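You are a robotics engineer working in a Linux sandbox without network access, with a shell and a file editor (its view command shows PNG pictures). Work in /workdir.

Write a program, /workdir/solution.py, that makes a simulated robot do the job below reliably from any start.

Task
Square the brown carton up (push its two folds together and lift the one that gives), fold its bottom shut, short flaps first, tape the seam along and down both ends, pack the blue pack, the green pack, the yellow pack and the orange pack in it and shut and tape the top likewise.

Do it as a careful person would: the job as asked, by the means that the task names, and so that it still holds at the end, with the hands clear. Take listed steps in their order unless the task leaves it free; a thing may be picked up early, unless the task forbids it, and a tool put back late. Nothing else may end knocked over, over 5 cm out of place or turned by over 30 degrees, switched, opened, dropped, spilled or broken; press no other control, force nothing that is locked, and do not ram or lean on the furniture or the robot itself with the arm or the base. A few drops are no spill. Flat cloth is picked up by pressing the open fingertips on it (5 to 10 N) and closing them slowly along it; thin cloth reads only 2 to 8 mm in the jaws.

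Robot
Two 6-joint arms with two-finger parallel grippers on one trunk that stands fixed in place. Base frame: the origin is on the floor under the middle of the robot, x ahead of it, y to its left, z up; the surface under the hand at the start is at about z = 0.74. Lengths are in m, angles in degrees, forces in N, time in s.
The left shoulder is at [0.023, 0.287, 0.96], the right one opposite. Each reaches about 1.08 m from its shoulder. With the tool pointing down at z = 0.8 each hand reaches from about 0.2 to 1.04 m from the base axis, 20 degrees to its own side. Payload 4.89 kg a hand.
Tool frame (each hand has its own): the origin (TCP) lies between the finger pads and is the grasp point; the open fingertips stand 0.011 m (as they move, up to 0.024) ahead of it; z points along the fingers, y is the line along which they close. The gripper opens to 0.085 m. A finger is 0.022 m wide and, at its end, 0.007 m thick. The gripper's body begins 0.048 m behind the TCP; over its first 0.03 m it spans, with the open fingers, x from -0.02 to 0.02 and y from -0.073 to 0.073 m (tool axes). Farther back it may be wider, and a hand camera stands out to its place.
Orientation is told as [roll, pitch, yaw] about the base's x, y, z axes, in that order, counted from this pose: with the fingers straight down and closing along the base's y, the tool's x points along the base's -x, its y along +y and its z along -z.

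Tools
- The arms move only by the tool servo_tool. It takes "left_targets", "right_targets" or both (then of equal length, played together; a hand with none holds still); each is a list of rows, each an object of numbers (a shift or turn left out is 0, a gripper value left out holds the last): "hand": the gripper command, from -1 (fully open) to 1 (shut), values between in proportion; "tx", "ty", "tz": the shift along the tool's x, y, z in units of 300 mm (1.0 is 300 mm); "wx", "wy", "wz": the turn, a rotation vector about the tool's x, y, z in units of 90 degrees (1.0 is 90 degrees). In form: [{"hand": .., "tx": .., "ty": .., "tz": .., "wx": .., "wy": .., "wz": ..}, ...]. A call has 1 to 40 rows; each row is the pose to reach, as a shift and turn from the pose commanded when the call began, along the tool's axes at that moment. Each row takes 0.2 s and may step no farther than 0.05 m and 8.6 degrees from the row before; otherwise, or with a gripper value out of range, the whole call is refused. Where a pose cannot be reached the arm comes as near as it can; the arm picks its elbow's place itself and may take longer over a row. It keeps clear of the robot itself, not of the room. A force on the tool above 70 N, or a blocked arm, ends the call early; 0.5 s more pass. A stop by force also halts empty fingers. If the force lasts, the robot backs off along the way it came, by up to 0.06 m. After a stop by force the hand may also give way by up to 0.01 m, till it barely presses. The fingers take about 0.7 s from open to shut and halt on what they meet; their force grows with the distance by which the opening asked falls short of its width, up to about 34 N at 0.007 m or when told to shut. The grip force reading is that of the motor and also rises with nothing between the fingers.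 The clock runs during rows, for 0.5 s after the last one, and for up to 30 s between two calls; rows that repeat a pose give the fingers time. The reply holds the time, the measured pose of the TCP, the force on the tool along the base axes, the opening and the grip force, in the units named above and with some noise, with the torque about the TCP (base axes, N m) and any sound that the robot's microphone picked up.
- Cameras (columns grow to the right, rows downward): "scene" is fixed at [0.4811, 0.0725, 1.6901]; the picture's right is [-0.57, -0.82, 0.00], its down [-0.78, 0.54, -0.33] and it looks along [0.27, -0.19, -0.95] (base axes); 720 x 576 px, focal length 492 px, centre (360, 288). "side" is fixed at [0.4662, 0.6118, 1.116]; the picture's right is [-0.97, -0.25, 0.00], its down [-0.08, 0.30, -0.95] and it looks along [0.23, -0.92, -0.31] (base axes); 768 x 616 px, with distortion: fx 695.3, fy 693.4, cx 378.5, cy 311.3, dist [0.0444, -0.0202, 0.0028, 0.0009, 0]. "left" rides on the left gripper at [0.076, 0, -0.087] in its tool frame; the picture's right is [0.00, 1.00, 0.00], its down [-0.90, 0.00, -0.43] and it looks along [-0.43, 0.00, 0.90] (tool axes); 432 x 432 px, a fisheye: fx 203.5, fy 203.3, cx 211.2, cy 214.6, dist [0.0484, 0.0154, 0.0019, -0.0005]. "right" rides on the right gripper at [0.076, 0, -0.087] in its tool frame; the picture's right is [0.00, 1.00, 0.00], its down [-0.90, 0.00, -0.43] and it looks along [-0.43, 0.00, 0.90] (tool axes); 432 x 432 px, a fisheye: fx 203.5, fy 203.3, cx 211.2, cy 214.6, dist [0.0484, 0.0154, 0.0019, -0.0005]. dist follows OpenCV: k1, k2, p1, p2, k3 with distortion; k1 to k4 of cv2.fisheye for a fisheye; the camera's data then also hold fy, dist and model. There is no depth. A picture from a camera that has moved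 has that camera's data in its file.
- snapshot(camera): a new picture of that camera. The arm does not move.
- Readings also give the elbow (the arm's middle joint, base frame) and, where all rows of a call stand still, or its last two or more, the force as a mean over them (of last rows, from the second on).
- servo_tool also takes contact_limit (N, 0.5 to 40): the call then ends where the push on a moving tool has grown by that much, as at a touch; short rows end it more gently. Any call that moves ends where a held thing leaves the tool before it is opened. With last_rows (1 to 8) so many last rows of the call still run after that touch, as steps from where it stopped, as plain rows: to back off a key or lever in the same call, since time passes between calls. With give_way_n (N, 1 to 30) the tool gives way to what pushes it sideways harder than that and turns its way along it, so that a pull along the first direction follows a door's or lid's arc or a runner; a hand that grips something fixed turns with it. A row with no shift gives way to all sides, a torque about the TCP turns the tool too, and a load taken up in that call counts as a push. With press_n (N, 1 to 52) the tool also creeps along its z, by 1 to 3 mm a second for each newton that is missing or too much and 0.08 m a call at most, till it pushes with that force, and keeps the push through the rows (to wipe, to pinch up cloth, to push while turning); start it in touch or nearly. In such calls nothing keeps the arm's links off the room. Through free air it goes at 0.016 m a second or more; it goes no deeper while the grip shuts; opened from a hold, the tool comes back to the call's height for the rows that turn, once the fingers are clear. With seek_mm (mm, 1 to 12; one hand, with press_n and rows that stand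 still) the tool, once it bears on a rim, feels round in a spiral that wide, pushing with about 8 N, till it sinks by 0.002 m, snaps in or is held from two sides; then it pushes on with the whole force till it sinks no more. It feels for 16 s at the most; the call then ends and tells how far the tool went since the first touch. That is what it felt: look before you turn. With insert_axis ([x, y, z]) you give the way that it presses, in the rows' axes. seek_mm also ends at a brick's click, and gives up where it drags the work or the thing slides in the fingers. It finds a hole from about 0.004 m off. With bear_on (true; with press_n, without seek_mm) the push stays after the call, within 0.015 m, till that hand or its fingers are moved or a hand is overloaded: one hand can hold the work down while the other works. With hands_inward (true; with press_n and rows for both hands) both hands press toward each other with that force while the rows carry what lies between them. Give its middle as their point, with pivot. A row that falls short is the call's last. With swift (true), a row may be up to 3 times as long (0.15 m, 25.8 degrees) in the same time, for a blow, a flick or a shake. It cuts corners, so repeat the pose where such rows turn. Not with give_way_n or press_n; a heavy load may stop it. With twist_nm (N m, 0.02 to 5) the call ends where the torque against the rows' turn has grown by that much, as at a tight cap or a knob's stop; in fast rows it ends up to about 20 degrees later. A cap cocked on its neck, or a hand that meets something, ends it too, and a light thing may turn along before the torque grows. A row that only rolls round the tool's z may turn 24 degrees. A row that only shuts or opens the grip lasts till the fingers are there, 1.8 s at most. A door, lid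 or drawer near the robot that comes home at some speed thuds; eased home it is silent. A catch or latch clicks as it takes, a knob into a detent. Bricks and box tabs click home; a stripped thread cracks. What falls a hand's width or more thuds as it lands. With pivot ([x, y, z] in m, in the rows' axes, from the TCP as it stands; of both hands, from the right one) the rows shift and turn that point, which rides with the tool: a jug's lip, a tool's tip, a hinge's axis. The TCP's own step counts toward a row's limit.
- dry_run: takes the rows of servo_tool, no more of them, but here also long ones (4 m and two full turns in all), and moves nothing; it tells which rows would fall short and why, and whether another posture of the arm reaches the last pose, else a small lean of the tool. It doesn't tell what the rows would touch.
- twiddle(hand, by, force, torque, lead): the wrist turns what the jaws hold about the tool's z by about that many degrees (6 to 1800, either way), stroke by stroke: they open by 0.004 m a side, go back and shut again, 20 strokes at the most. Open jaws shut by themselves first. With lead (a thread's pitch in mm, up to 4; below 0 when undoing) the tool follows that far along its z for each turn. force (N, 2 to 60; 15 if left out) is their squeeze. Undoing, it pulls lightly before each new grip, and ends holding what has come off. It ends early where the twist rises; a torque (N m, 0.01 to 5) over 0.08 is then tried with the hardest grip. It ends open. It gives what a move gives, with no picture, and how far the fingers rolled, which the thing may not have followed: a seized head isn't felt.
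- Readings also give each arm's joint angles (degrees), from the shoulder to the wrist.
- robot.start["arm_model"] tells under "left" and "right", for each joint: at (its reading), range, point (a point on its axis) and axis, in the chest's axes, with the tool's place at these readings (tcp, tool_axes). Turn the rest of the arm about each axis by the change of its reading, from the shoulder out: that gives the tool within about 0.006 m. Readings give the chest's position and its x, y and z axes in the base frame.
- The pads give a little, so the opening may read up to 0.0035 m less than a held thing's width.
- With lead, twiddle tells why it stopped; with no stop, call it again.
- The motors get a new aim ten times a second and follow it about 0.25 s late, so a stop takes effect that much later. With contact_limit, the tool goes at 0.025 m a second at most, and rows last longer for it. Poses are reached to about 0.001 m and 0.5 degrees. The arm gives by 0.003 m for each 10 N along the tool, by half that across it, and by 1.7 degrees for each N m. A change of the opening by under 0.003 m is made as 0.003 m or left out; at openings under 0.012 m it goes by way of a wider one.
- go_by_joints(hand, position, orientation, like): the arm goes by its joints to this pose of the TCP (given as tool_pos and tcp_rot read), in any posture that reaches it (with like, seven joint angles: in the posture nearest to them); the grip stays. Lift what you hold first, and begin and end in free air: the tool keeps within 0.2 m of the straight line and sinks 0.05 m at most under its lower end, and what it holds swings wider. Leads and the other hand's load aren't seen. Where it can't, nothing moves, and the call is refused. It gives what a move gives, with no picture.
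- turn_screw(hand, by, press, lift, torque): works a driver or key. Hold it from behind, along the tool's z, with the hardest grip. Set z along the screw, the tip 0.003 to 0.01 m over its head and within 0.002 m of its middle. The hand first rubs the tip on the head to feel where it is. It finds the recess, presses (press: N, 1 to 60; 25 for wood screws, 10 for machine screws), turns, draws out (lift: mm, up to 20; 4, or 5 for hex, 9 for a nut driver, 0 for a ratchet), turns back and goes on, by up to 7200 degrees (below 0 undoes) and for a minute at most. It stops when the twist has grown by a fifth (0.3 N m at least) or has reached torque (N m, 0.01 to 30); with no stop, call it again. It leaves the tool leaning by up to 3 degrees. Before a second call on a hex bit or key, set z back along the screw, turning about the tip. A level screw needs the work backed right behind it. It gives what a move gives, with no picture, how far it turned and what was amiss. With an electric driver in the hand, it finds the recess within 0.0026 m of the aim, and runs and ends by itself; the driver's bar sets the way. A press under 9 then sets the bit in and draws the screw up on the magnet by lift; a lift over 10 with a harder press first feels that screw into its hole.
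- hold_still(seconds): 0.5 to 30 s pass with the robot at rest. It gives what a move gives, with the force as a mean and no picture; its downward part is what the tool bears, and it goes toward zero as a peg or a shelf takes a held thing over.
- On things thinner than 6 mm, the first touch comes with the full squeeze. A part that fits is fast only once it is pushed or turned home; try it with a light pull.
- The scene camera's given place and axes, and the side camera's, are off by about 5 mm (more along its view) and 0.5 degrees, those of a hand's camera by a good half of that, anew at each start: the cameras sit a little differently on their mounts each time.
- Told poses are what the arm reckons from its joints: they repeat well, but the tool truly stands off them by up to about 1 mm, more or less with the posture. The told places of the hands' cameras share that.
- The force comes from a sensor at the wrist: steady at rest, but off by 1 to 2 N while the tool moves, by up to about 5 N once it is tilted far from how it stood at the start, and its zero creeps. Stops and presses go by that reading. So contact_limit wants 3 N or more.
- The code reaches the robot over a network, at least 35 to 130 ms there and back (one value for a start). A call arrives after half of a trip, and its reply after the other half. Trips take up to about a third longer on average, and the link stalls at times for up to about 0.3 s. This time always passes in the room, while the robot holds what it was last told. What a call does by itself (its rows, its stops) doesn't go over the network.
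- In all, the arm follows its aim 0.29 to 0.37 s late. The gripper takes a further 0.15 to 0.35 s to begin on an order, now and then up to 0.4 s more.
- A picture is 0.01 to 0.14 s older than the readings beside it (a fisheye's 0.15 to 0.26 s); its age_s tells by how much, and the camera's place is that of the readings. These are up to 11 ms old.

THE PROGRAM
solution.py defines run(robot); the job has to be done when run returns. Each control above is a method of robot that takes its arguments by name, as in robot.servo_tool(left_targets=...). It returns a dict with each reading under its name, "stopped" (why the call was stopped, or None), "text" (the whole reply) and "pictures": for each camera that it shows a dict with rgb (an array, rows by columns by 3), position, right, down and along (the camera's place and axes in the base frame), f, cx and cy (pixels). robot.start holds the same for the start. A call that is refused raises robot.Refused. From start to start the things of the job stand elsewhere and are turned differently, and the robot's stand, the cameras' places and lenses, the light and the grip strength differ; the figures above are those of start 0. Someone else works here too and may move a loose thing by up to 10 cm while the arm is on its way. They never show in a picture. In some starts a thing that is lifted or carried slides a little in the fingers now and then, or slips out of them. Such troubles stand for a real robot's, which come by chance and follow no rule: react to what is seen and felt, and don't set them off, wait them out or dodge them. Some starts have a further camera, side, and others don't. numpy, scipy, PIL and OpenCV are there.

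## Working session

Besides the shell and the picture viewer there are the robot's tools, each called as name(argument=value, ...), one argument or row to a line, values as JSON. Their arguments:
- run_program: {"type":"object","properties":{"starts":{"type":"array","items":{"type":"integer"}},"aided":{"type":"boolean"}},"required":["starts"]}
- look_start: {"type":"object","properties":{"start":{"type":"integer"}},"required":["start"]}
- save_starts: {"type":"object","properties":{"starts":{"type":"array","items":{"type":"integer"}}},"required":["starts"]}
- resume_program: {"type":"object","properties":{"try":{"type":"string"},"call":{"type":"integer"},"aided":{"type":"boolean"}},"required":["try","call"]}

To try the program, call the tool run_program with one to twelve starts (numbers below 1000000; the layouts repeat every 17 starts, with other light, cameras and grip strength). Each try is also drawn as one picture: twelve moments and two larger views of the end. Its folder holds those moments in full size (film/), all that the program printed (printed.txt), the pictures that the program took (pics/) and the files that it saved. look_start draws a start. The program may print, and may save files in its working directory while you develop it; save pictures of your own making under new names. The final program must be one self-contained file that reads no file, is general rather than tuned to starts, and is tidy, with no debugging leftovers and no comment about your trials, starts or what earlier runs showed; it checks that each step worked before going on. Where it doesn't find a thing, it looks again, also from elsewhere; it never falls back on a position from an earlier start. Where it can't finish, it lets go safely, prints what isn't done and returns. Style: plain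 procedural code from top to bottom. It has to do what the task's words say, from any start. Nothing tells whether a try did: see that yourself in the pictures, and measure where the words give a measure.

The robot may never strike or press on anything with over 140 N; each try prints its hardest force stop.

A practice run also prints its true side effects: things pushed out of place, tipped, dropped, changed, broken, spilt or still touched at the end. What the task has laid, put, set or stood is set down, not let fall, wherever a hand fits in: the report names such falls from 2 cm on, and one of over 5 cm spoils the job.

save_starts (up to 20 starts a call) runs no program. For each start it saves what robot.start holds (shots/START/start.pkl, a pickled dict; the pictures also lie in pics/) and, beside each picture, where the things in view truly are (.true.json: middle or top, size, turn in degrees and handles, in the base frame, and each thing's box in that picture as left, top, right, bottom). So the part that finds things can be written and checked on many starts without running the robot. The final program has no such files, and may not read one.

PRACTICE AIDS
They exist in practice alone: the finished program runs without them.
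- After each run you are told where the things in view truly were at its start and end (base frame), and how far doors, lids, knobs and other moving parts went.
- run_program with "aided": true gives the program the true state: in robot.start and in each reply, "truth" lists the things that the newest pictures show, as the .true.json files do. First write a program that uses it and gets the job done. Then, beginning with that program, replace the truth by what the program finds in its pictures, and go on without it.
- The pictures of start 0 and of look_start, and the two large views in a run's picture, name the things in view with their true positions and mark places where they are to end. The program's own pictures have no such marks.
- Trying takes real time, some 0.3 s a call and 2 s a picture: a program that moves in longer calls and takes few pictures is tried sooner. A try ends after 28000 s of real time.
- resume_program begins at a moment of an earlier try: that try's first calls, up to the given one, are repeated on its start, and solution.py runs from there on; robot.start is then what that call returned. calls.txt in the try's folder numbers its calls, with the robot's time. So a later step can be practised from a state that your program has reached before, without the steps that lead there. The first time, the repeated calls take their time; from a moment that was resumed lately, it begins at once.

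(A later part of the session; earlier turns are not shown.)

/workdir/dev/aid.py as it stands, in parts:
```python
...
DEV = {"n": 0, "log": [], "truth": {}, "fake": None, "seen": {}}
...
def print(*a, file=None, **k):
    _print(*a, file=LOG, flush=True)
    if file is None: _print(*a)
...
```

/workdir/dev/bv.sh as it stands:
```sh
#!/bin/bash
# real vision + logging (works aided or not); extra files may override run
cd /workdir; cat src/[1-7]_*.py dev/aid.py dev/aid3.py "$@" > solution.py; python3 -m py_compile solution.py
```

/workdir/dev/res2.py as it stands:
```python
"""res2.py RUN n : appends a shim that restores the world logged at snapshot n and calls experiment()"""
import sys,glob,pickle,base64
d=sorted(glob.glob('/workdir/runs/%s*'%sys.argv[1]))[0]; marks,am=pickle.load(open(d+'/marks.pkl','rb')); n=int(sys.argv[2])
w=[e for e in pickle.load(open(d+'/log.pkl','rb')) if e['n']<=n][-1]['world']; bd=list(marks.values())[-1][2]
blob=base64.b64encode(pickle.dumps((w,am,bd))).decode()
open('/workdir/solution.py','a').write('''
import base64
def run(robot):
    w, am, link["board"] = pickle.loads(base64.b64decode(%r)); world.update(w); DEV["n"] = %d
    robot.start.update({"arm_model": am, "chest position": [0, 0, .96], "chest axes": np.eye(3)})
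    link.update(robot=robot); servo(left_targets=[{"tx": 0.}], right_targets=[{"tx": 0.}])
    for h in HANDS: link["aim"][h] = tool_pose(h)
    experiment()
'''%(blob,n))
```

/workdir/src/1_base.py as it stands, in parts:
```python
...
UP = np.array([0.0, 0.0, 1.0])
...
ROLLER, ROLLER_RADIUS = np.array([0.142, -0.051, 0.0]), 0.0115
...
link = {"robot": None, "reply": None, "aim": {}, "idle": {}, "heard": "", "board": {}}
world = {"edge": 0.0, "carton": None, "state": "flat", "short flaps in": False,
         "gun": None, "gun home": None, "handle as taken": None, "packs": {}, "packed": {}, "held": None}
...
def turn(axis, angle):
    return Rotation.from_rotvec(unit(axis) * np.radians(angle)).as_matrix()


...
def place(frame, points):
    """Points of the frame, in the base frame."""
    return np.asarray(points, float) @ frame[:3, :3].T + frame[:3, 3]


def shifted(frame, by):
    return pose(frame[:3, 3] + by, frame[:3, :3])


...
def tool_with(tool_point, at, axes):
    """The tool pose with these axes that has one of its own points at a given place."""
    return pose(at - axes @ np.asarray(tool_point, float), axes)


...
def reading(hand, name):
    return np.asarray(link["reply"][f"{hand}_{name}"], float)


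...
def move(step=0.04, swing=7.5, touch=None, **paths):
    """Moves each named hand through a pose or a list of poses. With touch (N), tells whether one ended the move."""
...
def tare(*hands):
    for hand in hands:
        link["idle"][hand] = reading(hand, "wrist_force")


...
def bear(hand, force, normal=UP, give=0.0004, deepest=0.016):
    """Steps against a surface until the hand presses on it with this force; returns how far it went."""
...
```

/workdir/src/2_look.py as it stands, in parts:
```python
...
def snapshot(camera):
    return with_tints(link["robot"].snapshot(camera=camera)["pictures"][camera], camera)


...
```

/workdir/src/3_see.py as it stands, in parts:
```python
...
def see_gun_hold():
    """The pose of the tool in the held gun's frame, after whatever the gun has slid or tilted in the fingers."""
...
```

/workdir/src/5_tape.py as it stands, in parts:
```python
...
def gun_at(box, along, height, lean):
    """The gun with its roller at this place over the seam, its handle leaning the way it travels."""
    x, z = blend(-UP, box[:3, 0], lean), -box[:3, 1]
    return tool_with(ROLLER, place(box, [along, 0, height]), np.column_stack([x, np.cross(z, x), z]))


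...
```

View /workdir/dev/v.png

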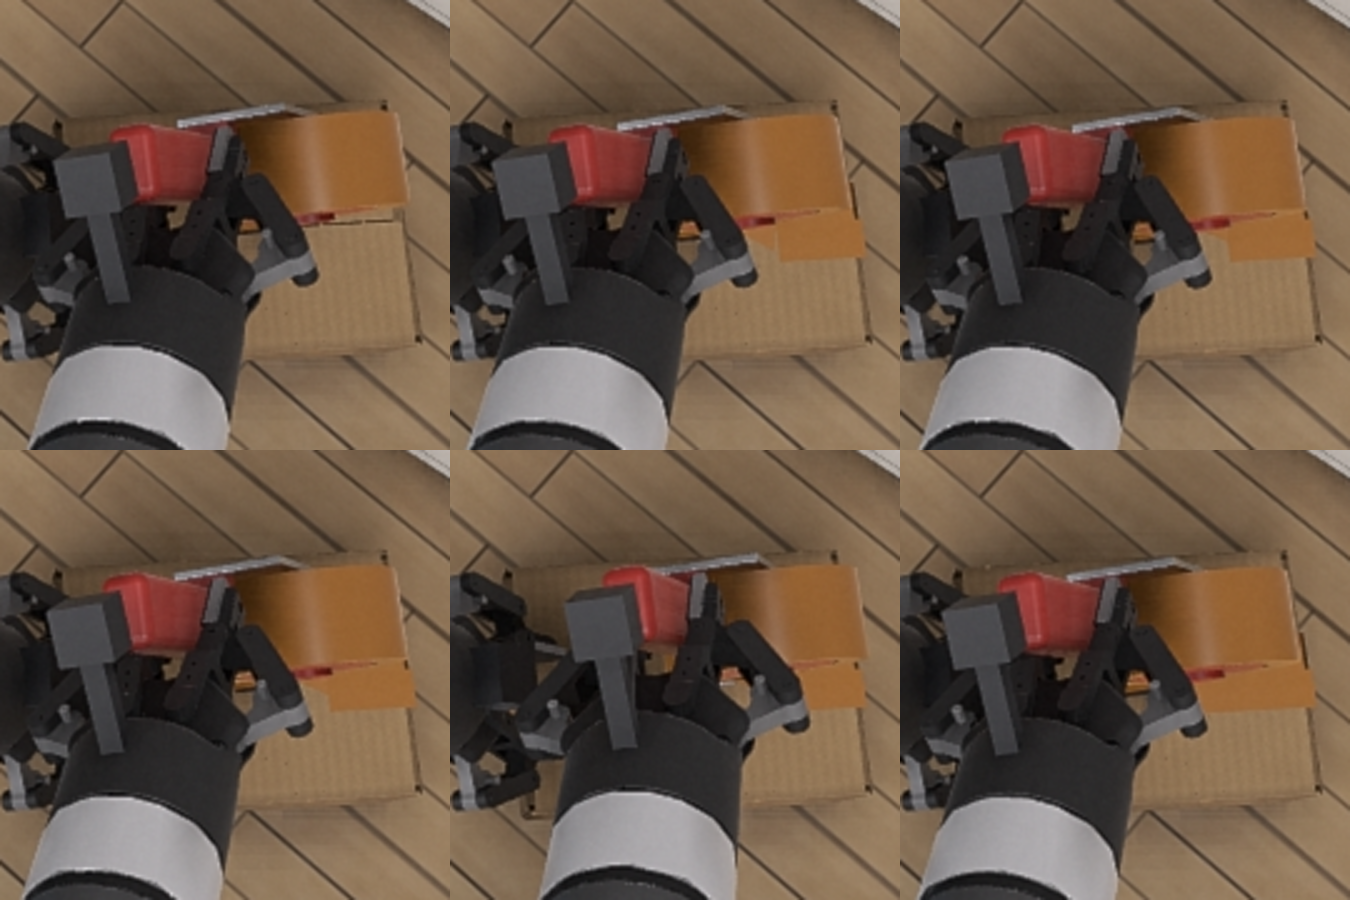

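```bash
cd /workdir; cat > dev/x1.py <<'E'
def experiment():
    box = world["carton"]; along, across = box[:3, 0], box[:3, 1]; out = []
    def st(tag):
        F = (reading("right", "wrist_force") - link["idle"]["right"]) @ box[:3, :3]
        out.append("%s %.0f,%.0f %s" % (tag, F[0], F[2], link["heard"].replace("heard: ", "").replace(", ", "").replace("rip", "r").replace("snap", "S"))); link["heard"] = ""
    H0 = see_gun_hold(); lean = 25
    for tilt, side, force, step in [(t, s, 7, .008) for t in (0, -4, 4, -8) for s in (0, .008, -.008)] + [(0, 0, 11, .008), (0, 0, 7, .003), (0, .004, 7, .008), (0, -.004, 7, .008)]:
        H = tool_with(ROLLER, ROLLER, turn([0, 1, 0], tilt)) @ H0; b = shifted(box, across * side)
        move(step=.03, right=[gun_at(b, .1, .14, lean) @ H, gun_at(b, .1, .07, lean) @ H])
        tare("right"); st("free")
        move(step=.004, right=gun_at(b, .1, .06, lean) @ H)
        bear("right", force, give=.0007); st("down")
        move(step=step, right=shifted(link["aim"]["right"], -along * .09)); st("fwd")
        snapshot("right"); t = DEV["truth"]["red tape gun"]
        move(step=.03, right=shifted(link["aim"]["right"], UP * .08)); st("lift")
        print(tilt, side, force, step, " | ".join(out), t["tilt"], place(np.linalg.inv(box), t["centre"])[1].round(3)); out.clear()
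E
dev/bv.sh dev/x1.py; python3 dev/res2.py 028_start9 355
```

```text
(no output)
```

resume_program(
  try="028_start9",
  call=355,
  aided=true,
)

```text
start 9: the program crashed; ended at 817 s after 25 calls; force stops 0; side effects: pk carton back top is still touched; pk carton front top is still touched; pk gun is still touched; picture: runs/036_start9/film.png
truly, at the start (base frame, m): brown carton middle [0.647, -0.168, 0.742], turned -80.0 degrees; blue pack middle [0.625, 0.077, 0.757], turned 120.0 degrees; brown carton inside top [0.605, -0.176, 0.818], turned -80.0 degrees; green pack middle [0.582, 0.184, 0.755], turned 174.0 degrees; yellow pack middle [0.744, 0.021, 0.753], turned 37.0 degrees; orange pack middle [0.813, 0.204, 0.754], turned 68.0 degrees; brown carton back wall middle [0.672, -0.316, 0.751], turned to 178.0 degrees (shut 90.0, open 0.0); brown carton back bottom flap middle [0.587, -0.331, 0.751], turned to 0.0 degrees (shut 90.0, open 0.0); brown carton right wall middle [0.678, -0.346, 0.744], turned to 2.0 degrees (shut 90.0, open 0.0); brown carton right bottom flap middle [0.596, -0.36, 0.744], turned to -0.0 degrees (shut 90.0, open 0.0); brown carton back top flap middle [0.757, -0.301, 0.751], turned to 0.0 degrees (shut 90.0, open 0.0); brown carton front bottom flap middle [0.561, -0.183, 0.742], turned to 0.0 degrees (shut 90.0, open 0.0); brown carton left wall middle [0.641, -0.139, 0.748], turned to 2.0 degrees (shut 90.0, open 0.0); brown carton left bottom flap middle [0.56, -0.153, 0.748], turned to 0.0 degrees (shut 90.0, open 0.0); brown carton front top flap middle [0.732, -0.153, 0.742], turned to 0.0 degrees (shut 90.0, open 0.0); brown carton left top flap middle [0.723, -0.124, 0.748], turned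 to 0.0 degrees (shut 90.0, open 0.0)
truly, at the end (base frame, m): brown carton middle [0.763, -0.129, 0.79], turned -45.0 degrees; brown carton inside top [0.708, -0.183, 0.748], turned -45.0 degrees; brown carton left top flap middle [0.662, -0.135, 0.834], turned to 90.0 degrees (shut 90.0, open 0.0); brown carton left wall middle [0.634, -0.109, 0.79], turned to 88.1 degrees (shut 90.0, open 0.0); red tape gun middle [0.787, -0.245, 0.986], turned -43.0 degrees; brown carton back top flap middle [0.684, -0.214, 0.838], turned to 90.3 degrees (shut 90.0, open 0.0); brown carton front top flap middle [0.735, -0.156, 0.838], turned to 90.3 degrees (shut 90.0, open 0.0); brown carton back wall middle [0.657, -0.241, 0.79], turned to 91.9 degrees (shut 90.0, open 0.0); brown carton right top flap middle [0.757, -0.235, 0.834], turned to 90.0 degrees (shut 90.0, open 0.0); brown carton right wall middle [0.785, -0.261, 0.79], turned to 88.1 degrees (shut 90.0, open 0.0); carton leaflet middle [1.033, -0.173, 0.873], turned -84.0 degrees; parcel tape roll middle [0.951, 0.15, 0.764], turned 0.0 degrees
truly, parts that move: brown carton back wall turns from 90 (shut) to 0 (open) degrees: 178 at the start, 91.9 to 178 on the way, 91.9 at the end; brown carton back bottom flap turns from 90 (shut) to 0 (open) degrees: 0 at the start, 0 to 0 on the way, 0 at the end; brown carton right wall turns from 90 (shut) to 0 (open) degrees: 2 at the start, 2 to 88.1 on the way, 88.1 at the end; brown carton right bottom flap turns from 90 (shut) to 0 (open) degrees: -0 at the start, -0 to -0 on the way, -0 at the end; brown carton back top flap turns from 90 (shut) to 0 (open) degrees: 0 at the start, 0 to 90.3 on the way, 90.3 at the end; brown carton front bottom flap turns from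 90 (shut) to 0 (open) degrees: 0 at the start, 0 to 0 on the way, 0 at the end; brown carton left wall turns from 90 (shut) to 0 (open) degrees: 2 at the start, 2 to 88.1 on the way, 88.1 at the end; brown carton left bottom flap turns from 90 (shut) to 0 (open) degrees: 0 at the start, 0 to 0 on the way, 0 at the end
0 0 7 0.008 free 0,0  | down 4,7 r | fwd 2,11 r | lift -0,0 r 88 0.005
Traceback (most recent call last):
  File "solution.py", line 1485, in run
    experiment()
    ~~~~~~~~~~^^
  File "solution.py", line 1473, in experiment
    bear("right", force, give=.0007); st("down")
    ~~~~^^^^^^^^^^^^^^^^^^^^^^^^^^^^
  File "solution.py", line 348, in bear
    raise Trouble(f"the {hand} hand finds nothing to press on")
<run_path>.Trouble: the right hand finds nothing to press on
```

```bash
cd /workdir && wc src/* && ls dev runs | head -120
```

```text
  351  1946 15034 src/1_base.py
  154   957  8310 src/2_look.py
  242  1540 12172 src/3_see.py
  304  1814 14027 src/4_carton.py
  108   483  4289 src/5_tape.py
  161   990  7759 src/6_packs.py
   60   260  2420 src/7_run.py
 1380  7990 64011 total
dev:
L.py
aid.py
aid2.py
aid3.py
all.sh
b.sh
ba.sh
bf.sh
bv.sh
cam.py
card.png
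col.py
data.py
e1.py
e10.py
e11.py
e12.py
e13.py
e14.py
e15.py
e16.py
e17.py
e2.py
e3.py
e4.py
e5.py
e6.py
e7.py
e8.py
e9.py
fake.py
fake2.py
g.py
gun.png
kin.py
lay.py
lib.py
m0.png
m1.png
m2.png
mont.py
moves.txt
mv.py
p.py
pic.py
res.py
res2.py
show.py
t.py
v.png
v1.py
v10.py
v2.py
v3.py
v4.py
v5.py
v6.py
v7.py
v8.py
v9.py
vis.py
w.py
x1.py

runs:
002_start0
003_start3
004_start3
005_start3
006_start3
007_start3
008_start3
009_start3
010_start3
011_start3
012_start3
013_start3
014_start3
015_start3
016_start3
017_start3
018_start3
019_start3
020_start3
021_start3
022_start3
023_start0
024_start0
025_start0
026_start10
026_start6
027_start0
027_start3
028_start1
028_start2
028_start7
028_start9
029_start2
030_start1
031_start1
032_start1
033_start1
034_start2
035_start9
036_start9
```

```bash
cd /workdir && cat src/1_base.py src/5_tape.py
```

```text
"""Erects a carton, tapes its bottom, packs it and tapes its top, with two arms.

Lengths are in metres, angles in degrees, forces in newtons. A pose is a 4 x 4 matrix in the base frame.
"""
import cv2
import numpy as np
from scipy import ndimage, optimize
from scipy.spatial.transform import Rotation

UP = np.array([0.0, 0.0, 1.0])
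BENCH = 0.74
HANDS = ("left", "right")

# The carton. Its frame has the origin in the middle of the walls, x along the seam and z up.
BOARD = 0.0035
HALF_LENGTH, HALF_WIDTH, HALF_HEIGHT = 0.1068, 0.0768, 0.048  # to the middle of the board
SHORT_HINGE = 0.0435
FLAP = 0.076
FLAT_LENGTH, FLAT_THICKNESS = 0.36, 0.012
SLOT = -0.03  # where the upper flaps of the flat carton meet
TUBE_SLANT = 0.014  # how far the top of the opened carton springs back from over its middle
CENTRE_HEIGHT = {"flat": 0.0, "tube": 0.0785, "standing": 0.124, "bottom up": 0.124,
                 "on its side": 0.0785, "upright": 0.0515, "closed": 0.0515}
SEAM = np.array([[-0.1, 0, HALF_HEIGHT + BOARD / 2], [0.1, 0, HALF_HEIGHT + BOARD / 2]])
OPEN_CARTON = np.array([0.112, 0.082, 0.125])  # half sizes, with the flaps standing
WORK_HEADING = -45.0  # with the seam on this diagonal, the two arms keep clear of each other

# Length, width and height of the packs.
PACKS = {"blue": (0.072, 0.056, 0.034), "green": (0.066, 0.045, 0.030),
         "yellow": (0.060, 0.036, 0.026), "orange": (0.075, 0.040, 0.028)}
LABEL = 0.8  # the share of a pack's length and width that the label on its top takes

# The tape gun. Its frame has x from the handle to the roller, y toward the roll and z up as it lies.
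GUN_HEIGHT = 0.029
HUB, HUB_RADIUS, ROLL_RADIUS = np.array([0.035, 0.010, 0.0]), 0.036, 0.0525
ROLLER, ROLLER_RADIUS = np.array([0.142, -0.051, 0.0]), 0.0115
HANDLE_END, HANDLE_SIZE, HANDLE_ROUNDING = np.array([-0.1535, -0.016, 0.0]), np.array([0.1275, 0.0207, 0.032]), 0.0055
GUN_GRIP, GUN_LEAN = np.array([-0.062, -0.016, 0.0]), 45.0  # at this lean the handle's end rests on the gripper

# The hands.
OPEN, SHUT = 0.085, 0.0
FINGER_WIDTH, FINGER_THICKNESS = 0.022, 0.007
HAND_CAMERA, CAMERA_TILT = np.array([0.076, 0.0, -0.087]), 25.4
JOINTS = [0, 1, 3, 4, 5, 6]
PARKED = {"left": [0.40, 0.45, 1.10], "right": [0.40, -0.50, 1.10]}

# Balls (x, y, z, radius in the tool frame) that cover the camera, the knuckles, the plug and the wrist.
HAND_BALLS = np.array([[0.074, 0, -0.09, 0.025], [0, 0.048, -0.055, 0.022], [0, -0.048, -0.055, 0.022],
                       [-0.04, 0, -0.11, 0.022], [0, 0, -0.17, 0.045]])

# Tints: log(red / green) and log(green / blue), less those of the carton's board.
TINTS = [("grey", -0.22, -0.33), ("wood", -0.02, -0.03), ("tape", 0.2, 0.4), ("red", 0.66, -0.23),
         ("arm", -0.59, -0.48), ("blue", -0.42, -0.65), ("green", -0.62, 0.05), ("orange", 0.4, 0.24),
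         ("orange", 0.17, 0.02), ("yellow", -0.06, 0.52), ("yellow", -0.09, 0.22)]

# The middles of the twelve edges of a block that spans from -1 to 1.
BLOCK_EDGES = np.array([np.roll([0, a, b], axis) for axis in range(3) for a in (-1, 1) for b in (-1, 1)])

link = {"robot": None, "reply": None, "aim": {}, "idle": {}, "heard": "", "board": {}}
world = {"edge": 0.0, "carton": None, "state": "flat", "short flaps in": False,
         "gun": None, "gun home": None, "handle as taken": None, "packs": {}, "packed": {}, "held": None}


class Trouble(Exception):
    """A step has not worked."""


# ---------------------------------------------------------------- geometry

def unit(v):
    v = np.asarray(v, float)
    return v / np.linalg.norm(v)


def toward(heading):
    return np.array([np.cos(np.radians(heading)), np.sin(np.radians(heading)), 0.0])


def blend(first, second, angle):
    """The direction that leans from first toward second by the angle."""
    return first * np.cos(np.radians(angle)) + second * np.sin(np.radians(angle))


def turn(axis, angle):
    return Rotation.from_rotvec(unit(axis) * np.radians(angle)).as_matrix()


def pose(position, rotation):
    result = np.eye(4)
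    result[:3, :3], result[:3, 3] = rotation, position
    return result


def level_pose(x, y, heading, height=0.0):
    return pose([x, y, BENCH + height], turn(UP, heading))


def heading_of(frame):
    return np.degrees(np.arctan2(frame[1, 0], frame[0, 0]))


def place(frame, points):
    """Points of the frame, in the base frame."""
    return np.asarray(points, float) @ frame[:3, :3].T + frame[:3, 3]


def shifted(frame, by):
    return pose(frame[:3, 3] + by, frame[:3, :3])


def gap_between(first, second):
    """Distance and angle from one pose to another."""
    angle = Rotation.from_matrix(first[:3, :3].T @ second[:3, :3]).magnitude()
    return np.linalg.norm(first[:3, 3] - second[:3, 3]), np.degrees(angle)


def between(first, second, share):
    swing = Rotation.from_matrix(first[:3, :3].T @ second[:3, :3]).as_rotvec()
    return pose(first[:3, 3] * (1 - share) + second[:3, 3] * share,
                first[:3, :3] @ Rotation.from_rotvec(swing * share).as_matrix())


def clearance(block, half_sizes, balls):
    """The smallest gap between a block and some balls (x, y, z, radius)."""
    balls = np.reshape(balls, (-1, 4))
    beyond = abs(place(np.linalg.inv(block), balls[:, :3])) - half_sizes
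    return (np.linalg.norm(np.maximum(beyond, 0), axis=1) - balls[:, 3]).min(initial=1.0)


def tool_axes(fingers, camera_side):
    z = unit(fingers)
    x = unit(camera_side - z * np.dot(camera_side, z))
    return np.column_stack([x, np.cross(z, x), z])


def tool_with(tool_point, at, axes):
    """The tool pose with these axes that has one of its own points at a given place."""
    return pose(at - axes @ np.asarray(tool_point, float), axes)


def fingertips(opening):
    """How far the fingertips stand ahead of the TCP."""
    return np.sqrt(0.055 ** 2 - (opening / 2 - 0.007) ** 2) - 0.031


def touching(point, normal, axes, opening, finger=0):
    """The tool pose that has one fingertip (finger = +1 or -1 along y) or both (0) on a plane."""
    half = FINGER_THICKNESS / 2 if finger else opening / 2 + FINGER_THICKNESS
    clear = FINGER_WIDTH / 2 * abs(normal @ axes[:, 0]) + half * abs(normal @ axes[:, 1])
    tip = [0, finger * (opening + FINGER_THICKNESS) / 2, fingertips(opening)]
    return tool_with(tip, point + normal * clear, axes)


# ---------------------------------------------------------------- arms

def reading(hand, name):
    return np.asarray(link["reply"][f"{hand}_{name}"], float)


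def tool_pose(hand):
    rotation = Rotation.from_euler("xyz", reading(hand, "tcp_rot"), degrees=True).as_matrix()
    return pose(reading(hand, "tool_pos"), rotation @ np.diag([-1.0, 1.0, -1.0]))


def arm_chain(hand, angles):
    """The tool pose at these joint angles, with each joint's axis and a point on it."""
    start = link["robot"].start
    model = start["arm_model"][hand]
    frame = pose(start["chest position"], np.transpose(start["chest axes"]))
    axes, points = [], []
    for joint, angle in zip(JOINTS, angles):
        axis, point = unit(model["axis"][joint]), np.array(model["point"][joint])
        axes.append(frame[:3, :3] @ axis)
        points.append(place(frame, point))
        rotation = turn(axis, angle - model["at"][joint])
        frame = frame @ pose(point - rotation @ point, rotation)
    tool = pose(model["tcp"], tool_axes(model["tool_axes"][2], model["tool_axes"][0]))
    return frame @ tool, np.array(axes), np.array(points)


def shoulder(hand):
    start = link["robot"].start
    return np.add(start["chest position"], start["arm_model"][hand]["point"][0])


def posture(hand, target):
    """Joint angles for a tool pose, elbow up, or None if the arm would be near a limit or the bench."""
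    offset = target[:3, 3] - shoulder(hand)
    angles = np.array([-np.degrees(np.arctan2(offset[1], offset[0])), 25.0, 85.0, 110.0, 90.0, 0.0])
    for _ in range(40):
        tool, axes, points = arm_chain(hand, angles)
        z = tool[:3, 2]
        error = np.r_[target[:3, 3] - tool[:3, 3], 0.3 * np.cross(z, target[:3, 2])]
        if np.linalg.norm(error) < 3e-4:
            break
        slope = np.hstack([np.cross(axes, tool[:3, 3] - points), 0.3 * (axes - np.outer(axes @ z, z))])[:5]
        step = np.degrees(np.linalg.solve(slope @ slope.T + 1e-5 * np.eye(5), slope @ error))
        angles[:5] += step * min(1.0, 15 / abs(step).max())
        angles[2] = max(angles[2], 5.0)
    else:
        return None
    angles[5] = np.degrees(np.arctan2(np.cross(tool[:3, 0], target[:3, 0]) @ axes[5], tool[:3, 0] @ target[:3, 0]))
    wrists = [[*point, 0.06] for point in points[3:5]]
    if clearance(level_pose(world["edge"] + 1, 0, 0, -1), np.array([1, 9, 1]), wrists) < 0:
        return None
    low, high = np.array(link["robot"].start["arm_model"][hand]["range"])[JOINTS].T
    return angles if np.all((angles > low + [4, 4, 14, 4, 4, 4]) & (angles < high - 4)) else None


def reaches(hand, *targets):
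    """Whether the arm can go through these poses, one after the other."""
    before = None
    for target in targets:
        angles = posture(hand, target)
        if angles is None or (before is not None and abs(angles - before).max() > 120):
            return False
        before = angles
    return True


def least_lean(hand, path_for, leans):
    """The first of the leans with which the arm reaches a whole path."""
    return next((lean for lean in leans if reaches(hand, *path_for(lean))), leans[-1])


def servo(**arguments):
    try:
        link["reply"] = link["robot"].servo_tool(**arguments)
    except link["robot"].Refused as refusal:
        raise Trouble(f"a move was refused: {refusal}") from refusal
    link["heard"] += " ".join(line for line in link["reply"]["text"].splitlines() if line.startswith("heard"))
    return link["reply"]


def servo_row(start, target):
    step = np.linalg.inv(start) @ target
    values = np.r_[step[:3, 3] / 0.3, Rotation.from_matrix(step[:3, :3]).as_rotvec() / (np.pi / 2)]
    return dict(zip(("tx", "ty", "tz", "wx", "wy", "wz"), values.tolist()))


def subdivide(paths, step, swing):
    """Splits the legs of the hands' paths into rows of at most this length and angle."""
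    rows = {hand: [] for hand in paths}
    here = {hand: link["aim"][hand] for hand in paths}
    for leg in range(max(len(path) for path in paths.values())):
        there = {hand: path[min(leg, len(path) - 1)] for hand, path in paths.items()}
        longest = np.max([gap_between(here[hand], there[hand]) for hand in paths], axis=0)
        count = max(1, int(np.ceil(max(longest[0] / step, longest[1] / swing) - 1e-6)))
        for hand in paths:
            rows[hand] += [between(here[hand], there[hand], (k + 1) / count) for k in range(count)]
        here = there
    return rows


def move(step=0.04, swing=7.5, touch=None, **paths):
    """Moves each named hand through a pose or a list of poses. With touch (N), tells whether one ended the move."""
    paths = {hand: path if isinstance(path, list) else [path] for hand, path in paths.items()}
    options = {"contact_limit": touch} if touch else {}
    for _ in range(12):
        rows = subdivide(paths, step, swing)
        targets = {f"{hand}_targets": [servo_row(link["aim"][hand], row) for row in rows[hand][:40]] for hand in rows}
        reply = servo(**targets, **options)
        why = reply["stopped"] or ("a pose is out of reach" if "out of reach" in reply["text"] else "")
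        link["aim"].update({hand: tool_pose(hand) for hand in HANDS} if why else {hand: rows[hand][:40][-1] for hand in rows})
        done = 40
        if "as much as was asked" in why:
            return True
        if "left the tool" in why:
            misses = np.sum([[gap_between(row, link["aim"][hand]) @ np.array([1, 0.003]) for row in rows[hand][:40]]
                             for hand in rows], axis=0)
            done = int(np.argmin(misses))
        elif why:
            raise Trouble(why)
        paths = {hand: rows[hand][done:] for hand in rows if rows[hand][done:]}
        if not paths:
            return False
    raise Trouble("a move is stopped again and again")


def grip(**openings):
    servo(**{f"{hand}_targets": [{"hand": float(np.clip(1 - 2 * opening / OPEN, -1, 1))}] * 2
                          for hand, opening in openings.items()})


def raised(hand, target, height):
    """The pose lifted to this height, and drawn toward the shoulder as far as the arm needs."""
    target = shifted(target, UP * max(0.0, height - target[2, 3]))
    inward = unit((shoulder(hand) - target[:3, 3]) * [1, 1, 0])
    for distance in np.arange(0, 0.3, 0.015):
        if reaches(hand, shifted(target, inward * distance)):
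            return shifted(target, inward * distance)
    return target


def travel(**targets):
    """Moves through free air by the joints, so that the wrist rolls the way round that its range allows."""
    starts, ends = {}, {}
    for hand, target in targets.items():
        link["aim"][hand] = tool_pose(hand)
        starts[hand], ends[hand] = reading(hand, "joint angles")[JOINTS], posture(hand, target)
        if ends[hand] is None:
            raise Trouble("a pose is out of reach")
    legs = 1 + int(max(abs(ends[hand] - starts[hand]).max() for hand in targets) / 7)
    move(step=0.048, swing=8.4, **{
        hand: [arm_chain(hand, starts[hand] + (ends[hand] - starts[hand]) * k / legs)[0] for k in range(1, legs)]
        + [target] for hand, target in targets.items()})


def come_down(height, **targets):
    """Travels at this height to above the targets, and goes down to them."""
    travel(**{hand: raised(hand, target, height) for hand, target in targets.items()})
    move(step=0.03, **targets)


def rise(height, *hands):
    move(step=0.03, **{hand: [shifted(link["aim"][hand], UP * 0.01), raised(hand, link["aim"][hand], height)]
                       for hand in hands})


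def park(*hands):
    targets = {hand: pose(PARKED[hand], tool_axes(-UP, toward(180))) for hand in hands}
    targets = {hand: target for hand, target in targets.items() if gap_between(tool_pose(hand), target)[0] > 0.01}
    if targets:
        travel(**targets)


def tare(*hands):
    for hand in hands:
        link["idle"][hand] = reading(hand, "wrist_force")


def push_on(hand, direction):
    """How hard the hand is pushed in this direction, since it was tared."""
    return (reading(hand, "wrist_force") - link["idle"][hand]) @ direction


def bear(hand, force, normal=UP, give=0.0004, deepest=0.016):
    """Steps against a surface until the hand presses on it with this force; returns how far it went."""
    depth = 0.0
    for _ in range(10):
        missing = force - push_on(hand, normal)
        if abs(missing) < 0.12 * force or (missing > 0 and depth >= deepest):
            break
        step = np.clip(missing * give, -0.004, 0.004)
        depth += step
        move(**{hand: shifted(link["aim"][hand], -normal * step)})
    if push_on(hand, normal) < force / 2:
        raise Trouble(f"the {hand} hand finds nothing to press on")
    return depth


# ---------------------------------------------------------------- taping

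def holds_gun():
    return abs(reading("right", "finger_gap") - HANDLE_SIZE[1]) < 0.007


def take_gun():
    """Picks the gun up by its handle, and notes where it belongs."""
    grip(right=0.065)
    for _ in range(4):
        grasp = see_gun() @ gun_hold()
        come_down(1.0, right=shifted(grasp, UP * 0.06))
        if not move(step=0.005, touch=8, right=grasp):
            grip(right=SHUT)
            handle = see_handle() if holds_gun() else None
            if handle is not None and abs(handle[:3]).max() < 10:
                if world["gun home"] is None:
                    world["gun home"] = world["gun"] @ pose([handle[0] / 1000, 0, 0], np.eye(3))
                world.update({"held": "gun", "handle as taken": handle})
                move(step=0.01, right=shifted(grasp, UP * 0.03))
                rise(0.97, "right")
                if holds_gun():
                    return
            grip(right=0.065)
        rise(1.0, "right")
    raise Trouble("the tape gun cannot be picked up")


def put_gun_back():
    home = world["gun home"]
    travel(right=raised("right", home @ gun_hold(), 1.0))
    rest = home @ see_gun_hold()
    move(step=0.025, right=shifted(rest, UP * 0.025))
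    if not holds_gun():
        raise Trouble("the tape gun has slipped out of the fingers")
    move(step=0.004, touch=3, right=shifted(rest, -UP * 0.008))
    grip(right=0.06)
    world.update({"gun": home, "gun home": None, "held": None})
    rise(1.0, "right")


def gun_at(box, along, height, lean):
    """The gun with its roller at this place over the seam, its handle leaning the way it travels."""
    x, z = blend(-UP, box[:3, 0], lean), -box[:3, 1]
    return tool_with(ROLLER, place(box, [along, 0, height]), np.column_stack([x, np.cross(z, x), z]))


def lay_strip(box):
    """Rolls the tape up the far end wall, along the seam and down the near end wall, and cuts it."""
    along, across = box[:3, 0], box[:3, 1]

    def roll(*stations, step=0.005):
        hold = shifted(see_gun_hold(), toward(0) * trim)
        move(step=step, swing=3, right=[gun_at(box, *station) @ hold for station in stations])
        if not holds_gun():
            raise Trouble("the tape gun has slipped out of the fingers")

    trim = 0.0
    travel(right=gun_at(box, 0.16, 0.1, 0) @ gun_hold())
    roll((0.14, 0.0, 0), step=0.02)
    roll((0.135, -0.005, 0))
    tare("right")
    link["heard"] = ""
    roll((0.114, -0.005, 0))
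    box = shifted(box, -along * (bear("right", 6, along, give=0.0015) - 0.006))
    roll((0.108, 0.024, 0), (0.110, 0.04, 10), (0.112, 0.052, 20), (0.112, 0.058, 20), (0.108, 0.0605, 20),
         (0.102, 0.060, 20), (0.09, 0.058, 20), (0.075, 0.057, 20))
    trim = bear("right", 6, give=0.0006, deepest=0.008)
    roll((0.05, 0.057, 25), (0.02, 0.057, 25), step=0.008)
    if "rip" not in link["heard"]:
        raise Trouble("no tape comes off the roll")

    def beside(lean):
        axes = tool_axes(along * lean - across * 0.6 - UP, -along)
        return [touching(place(box, [-0.05, 0.058, HALF_HEIGHT + above]), UP, axes, SHUT) for above in (0.04, 0.014, 0.002)]

    path = beside(least_lean("left", beside, (0.5, 0.7, 0.9, 1.1)))
    move(step=0.008, left=shifted(link["aim"]["left"], UP * 0.04 - along * 0.02))
    grip(left=SHUT)
    move(left=path[:2])
    tare("left")
    move(step=0.004, left=path[2])
    bear("left", 14)

    roll((-0.02, 0.056, 30), (-0.06, 0.056, 40), (-0.1, 0.056, 50), step=0.008)
    roll((-0.112, 0.058, 58), (-0.121, 0.056, 58), (-0.123, 0.048, 58), (-0.121, 0.04, 58), (-0.114, 0.035, 58),
         (-0.114, -0.006, 58), step=0.004)
    link["heard"] = ""
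    for lean in (50, 45, 41, 37, 33):
        roll((-0.114, -0.006, lean))
        if "snap" in link["heard"]:
            break
    roll((-0.13, -0.003, lean), (-0.15, 0.0, lean))
    move(step=0.02, right=shifted(link["aim"]["right"], UP * 0.1))


def shut_and_tape(before, after):
    fold_flaps(see_carton(after) if world["short flaps in"] else set_for_work(before))
    box = see_carton(after)
    take_gun()
    lay_strip(box)
    rise(box[2, 3] + 0.16, "left")
    park("left")
    put_gun_back()
    check_tape(see_carton(after))
    world["short flaps in"] = False
```

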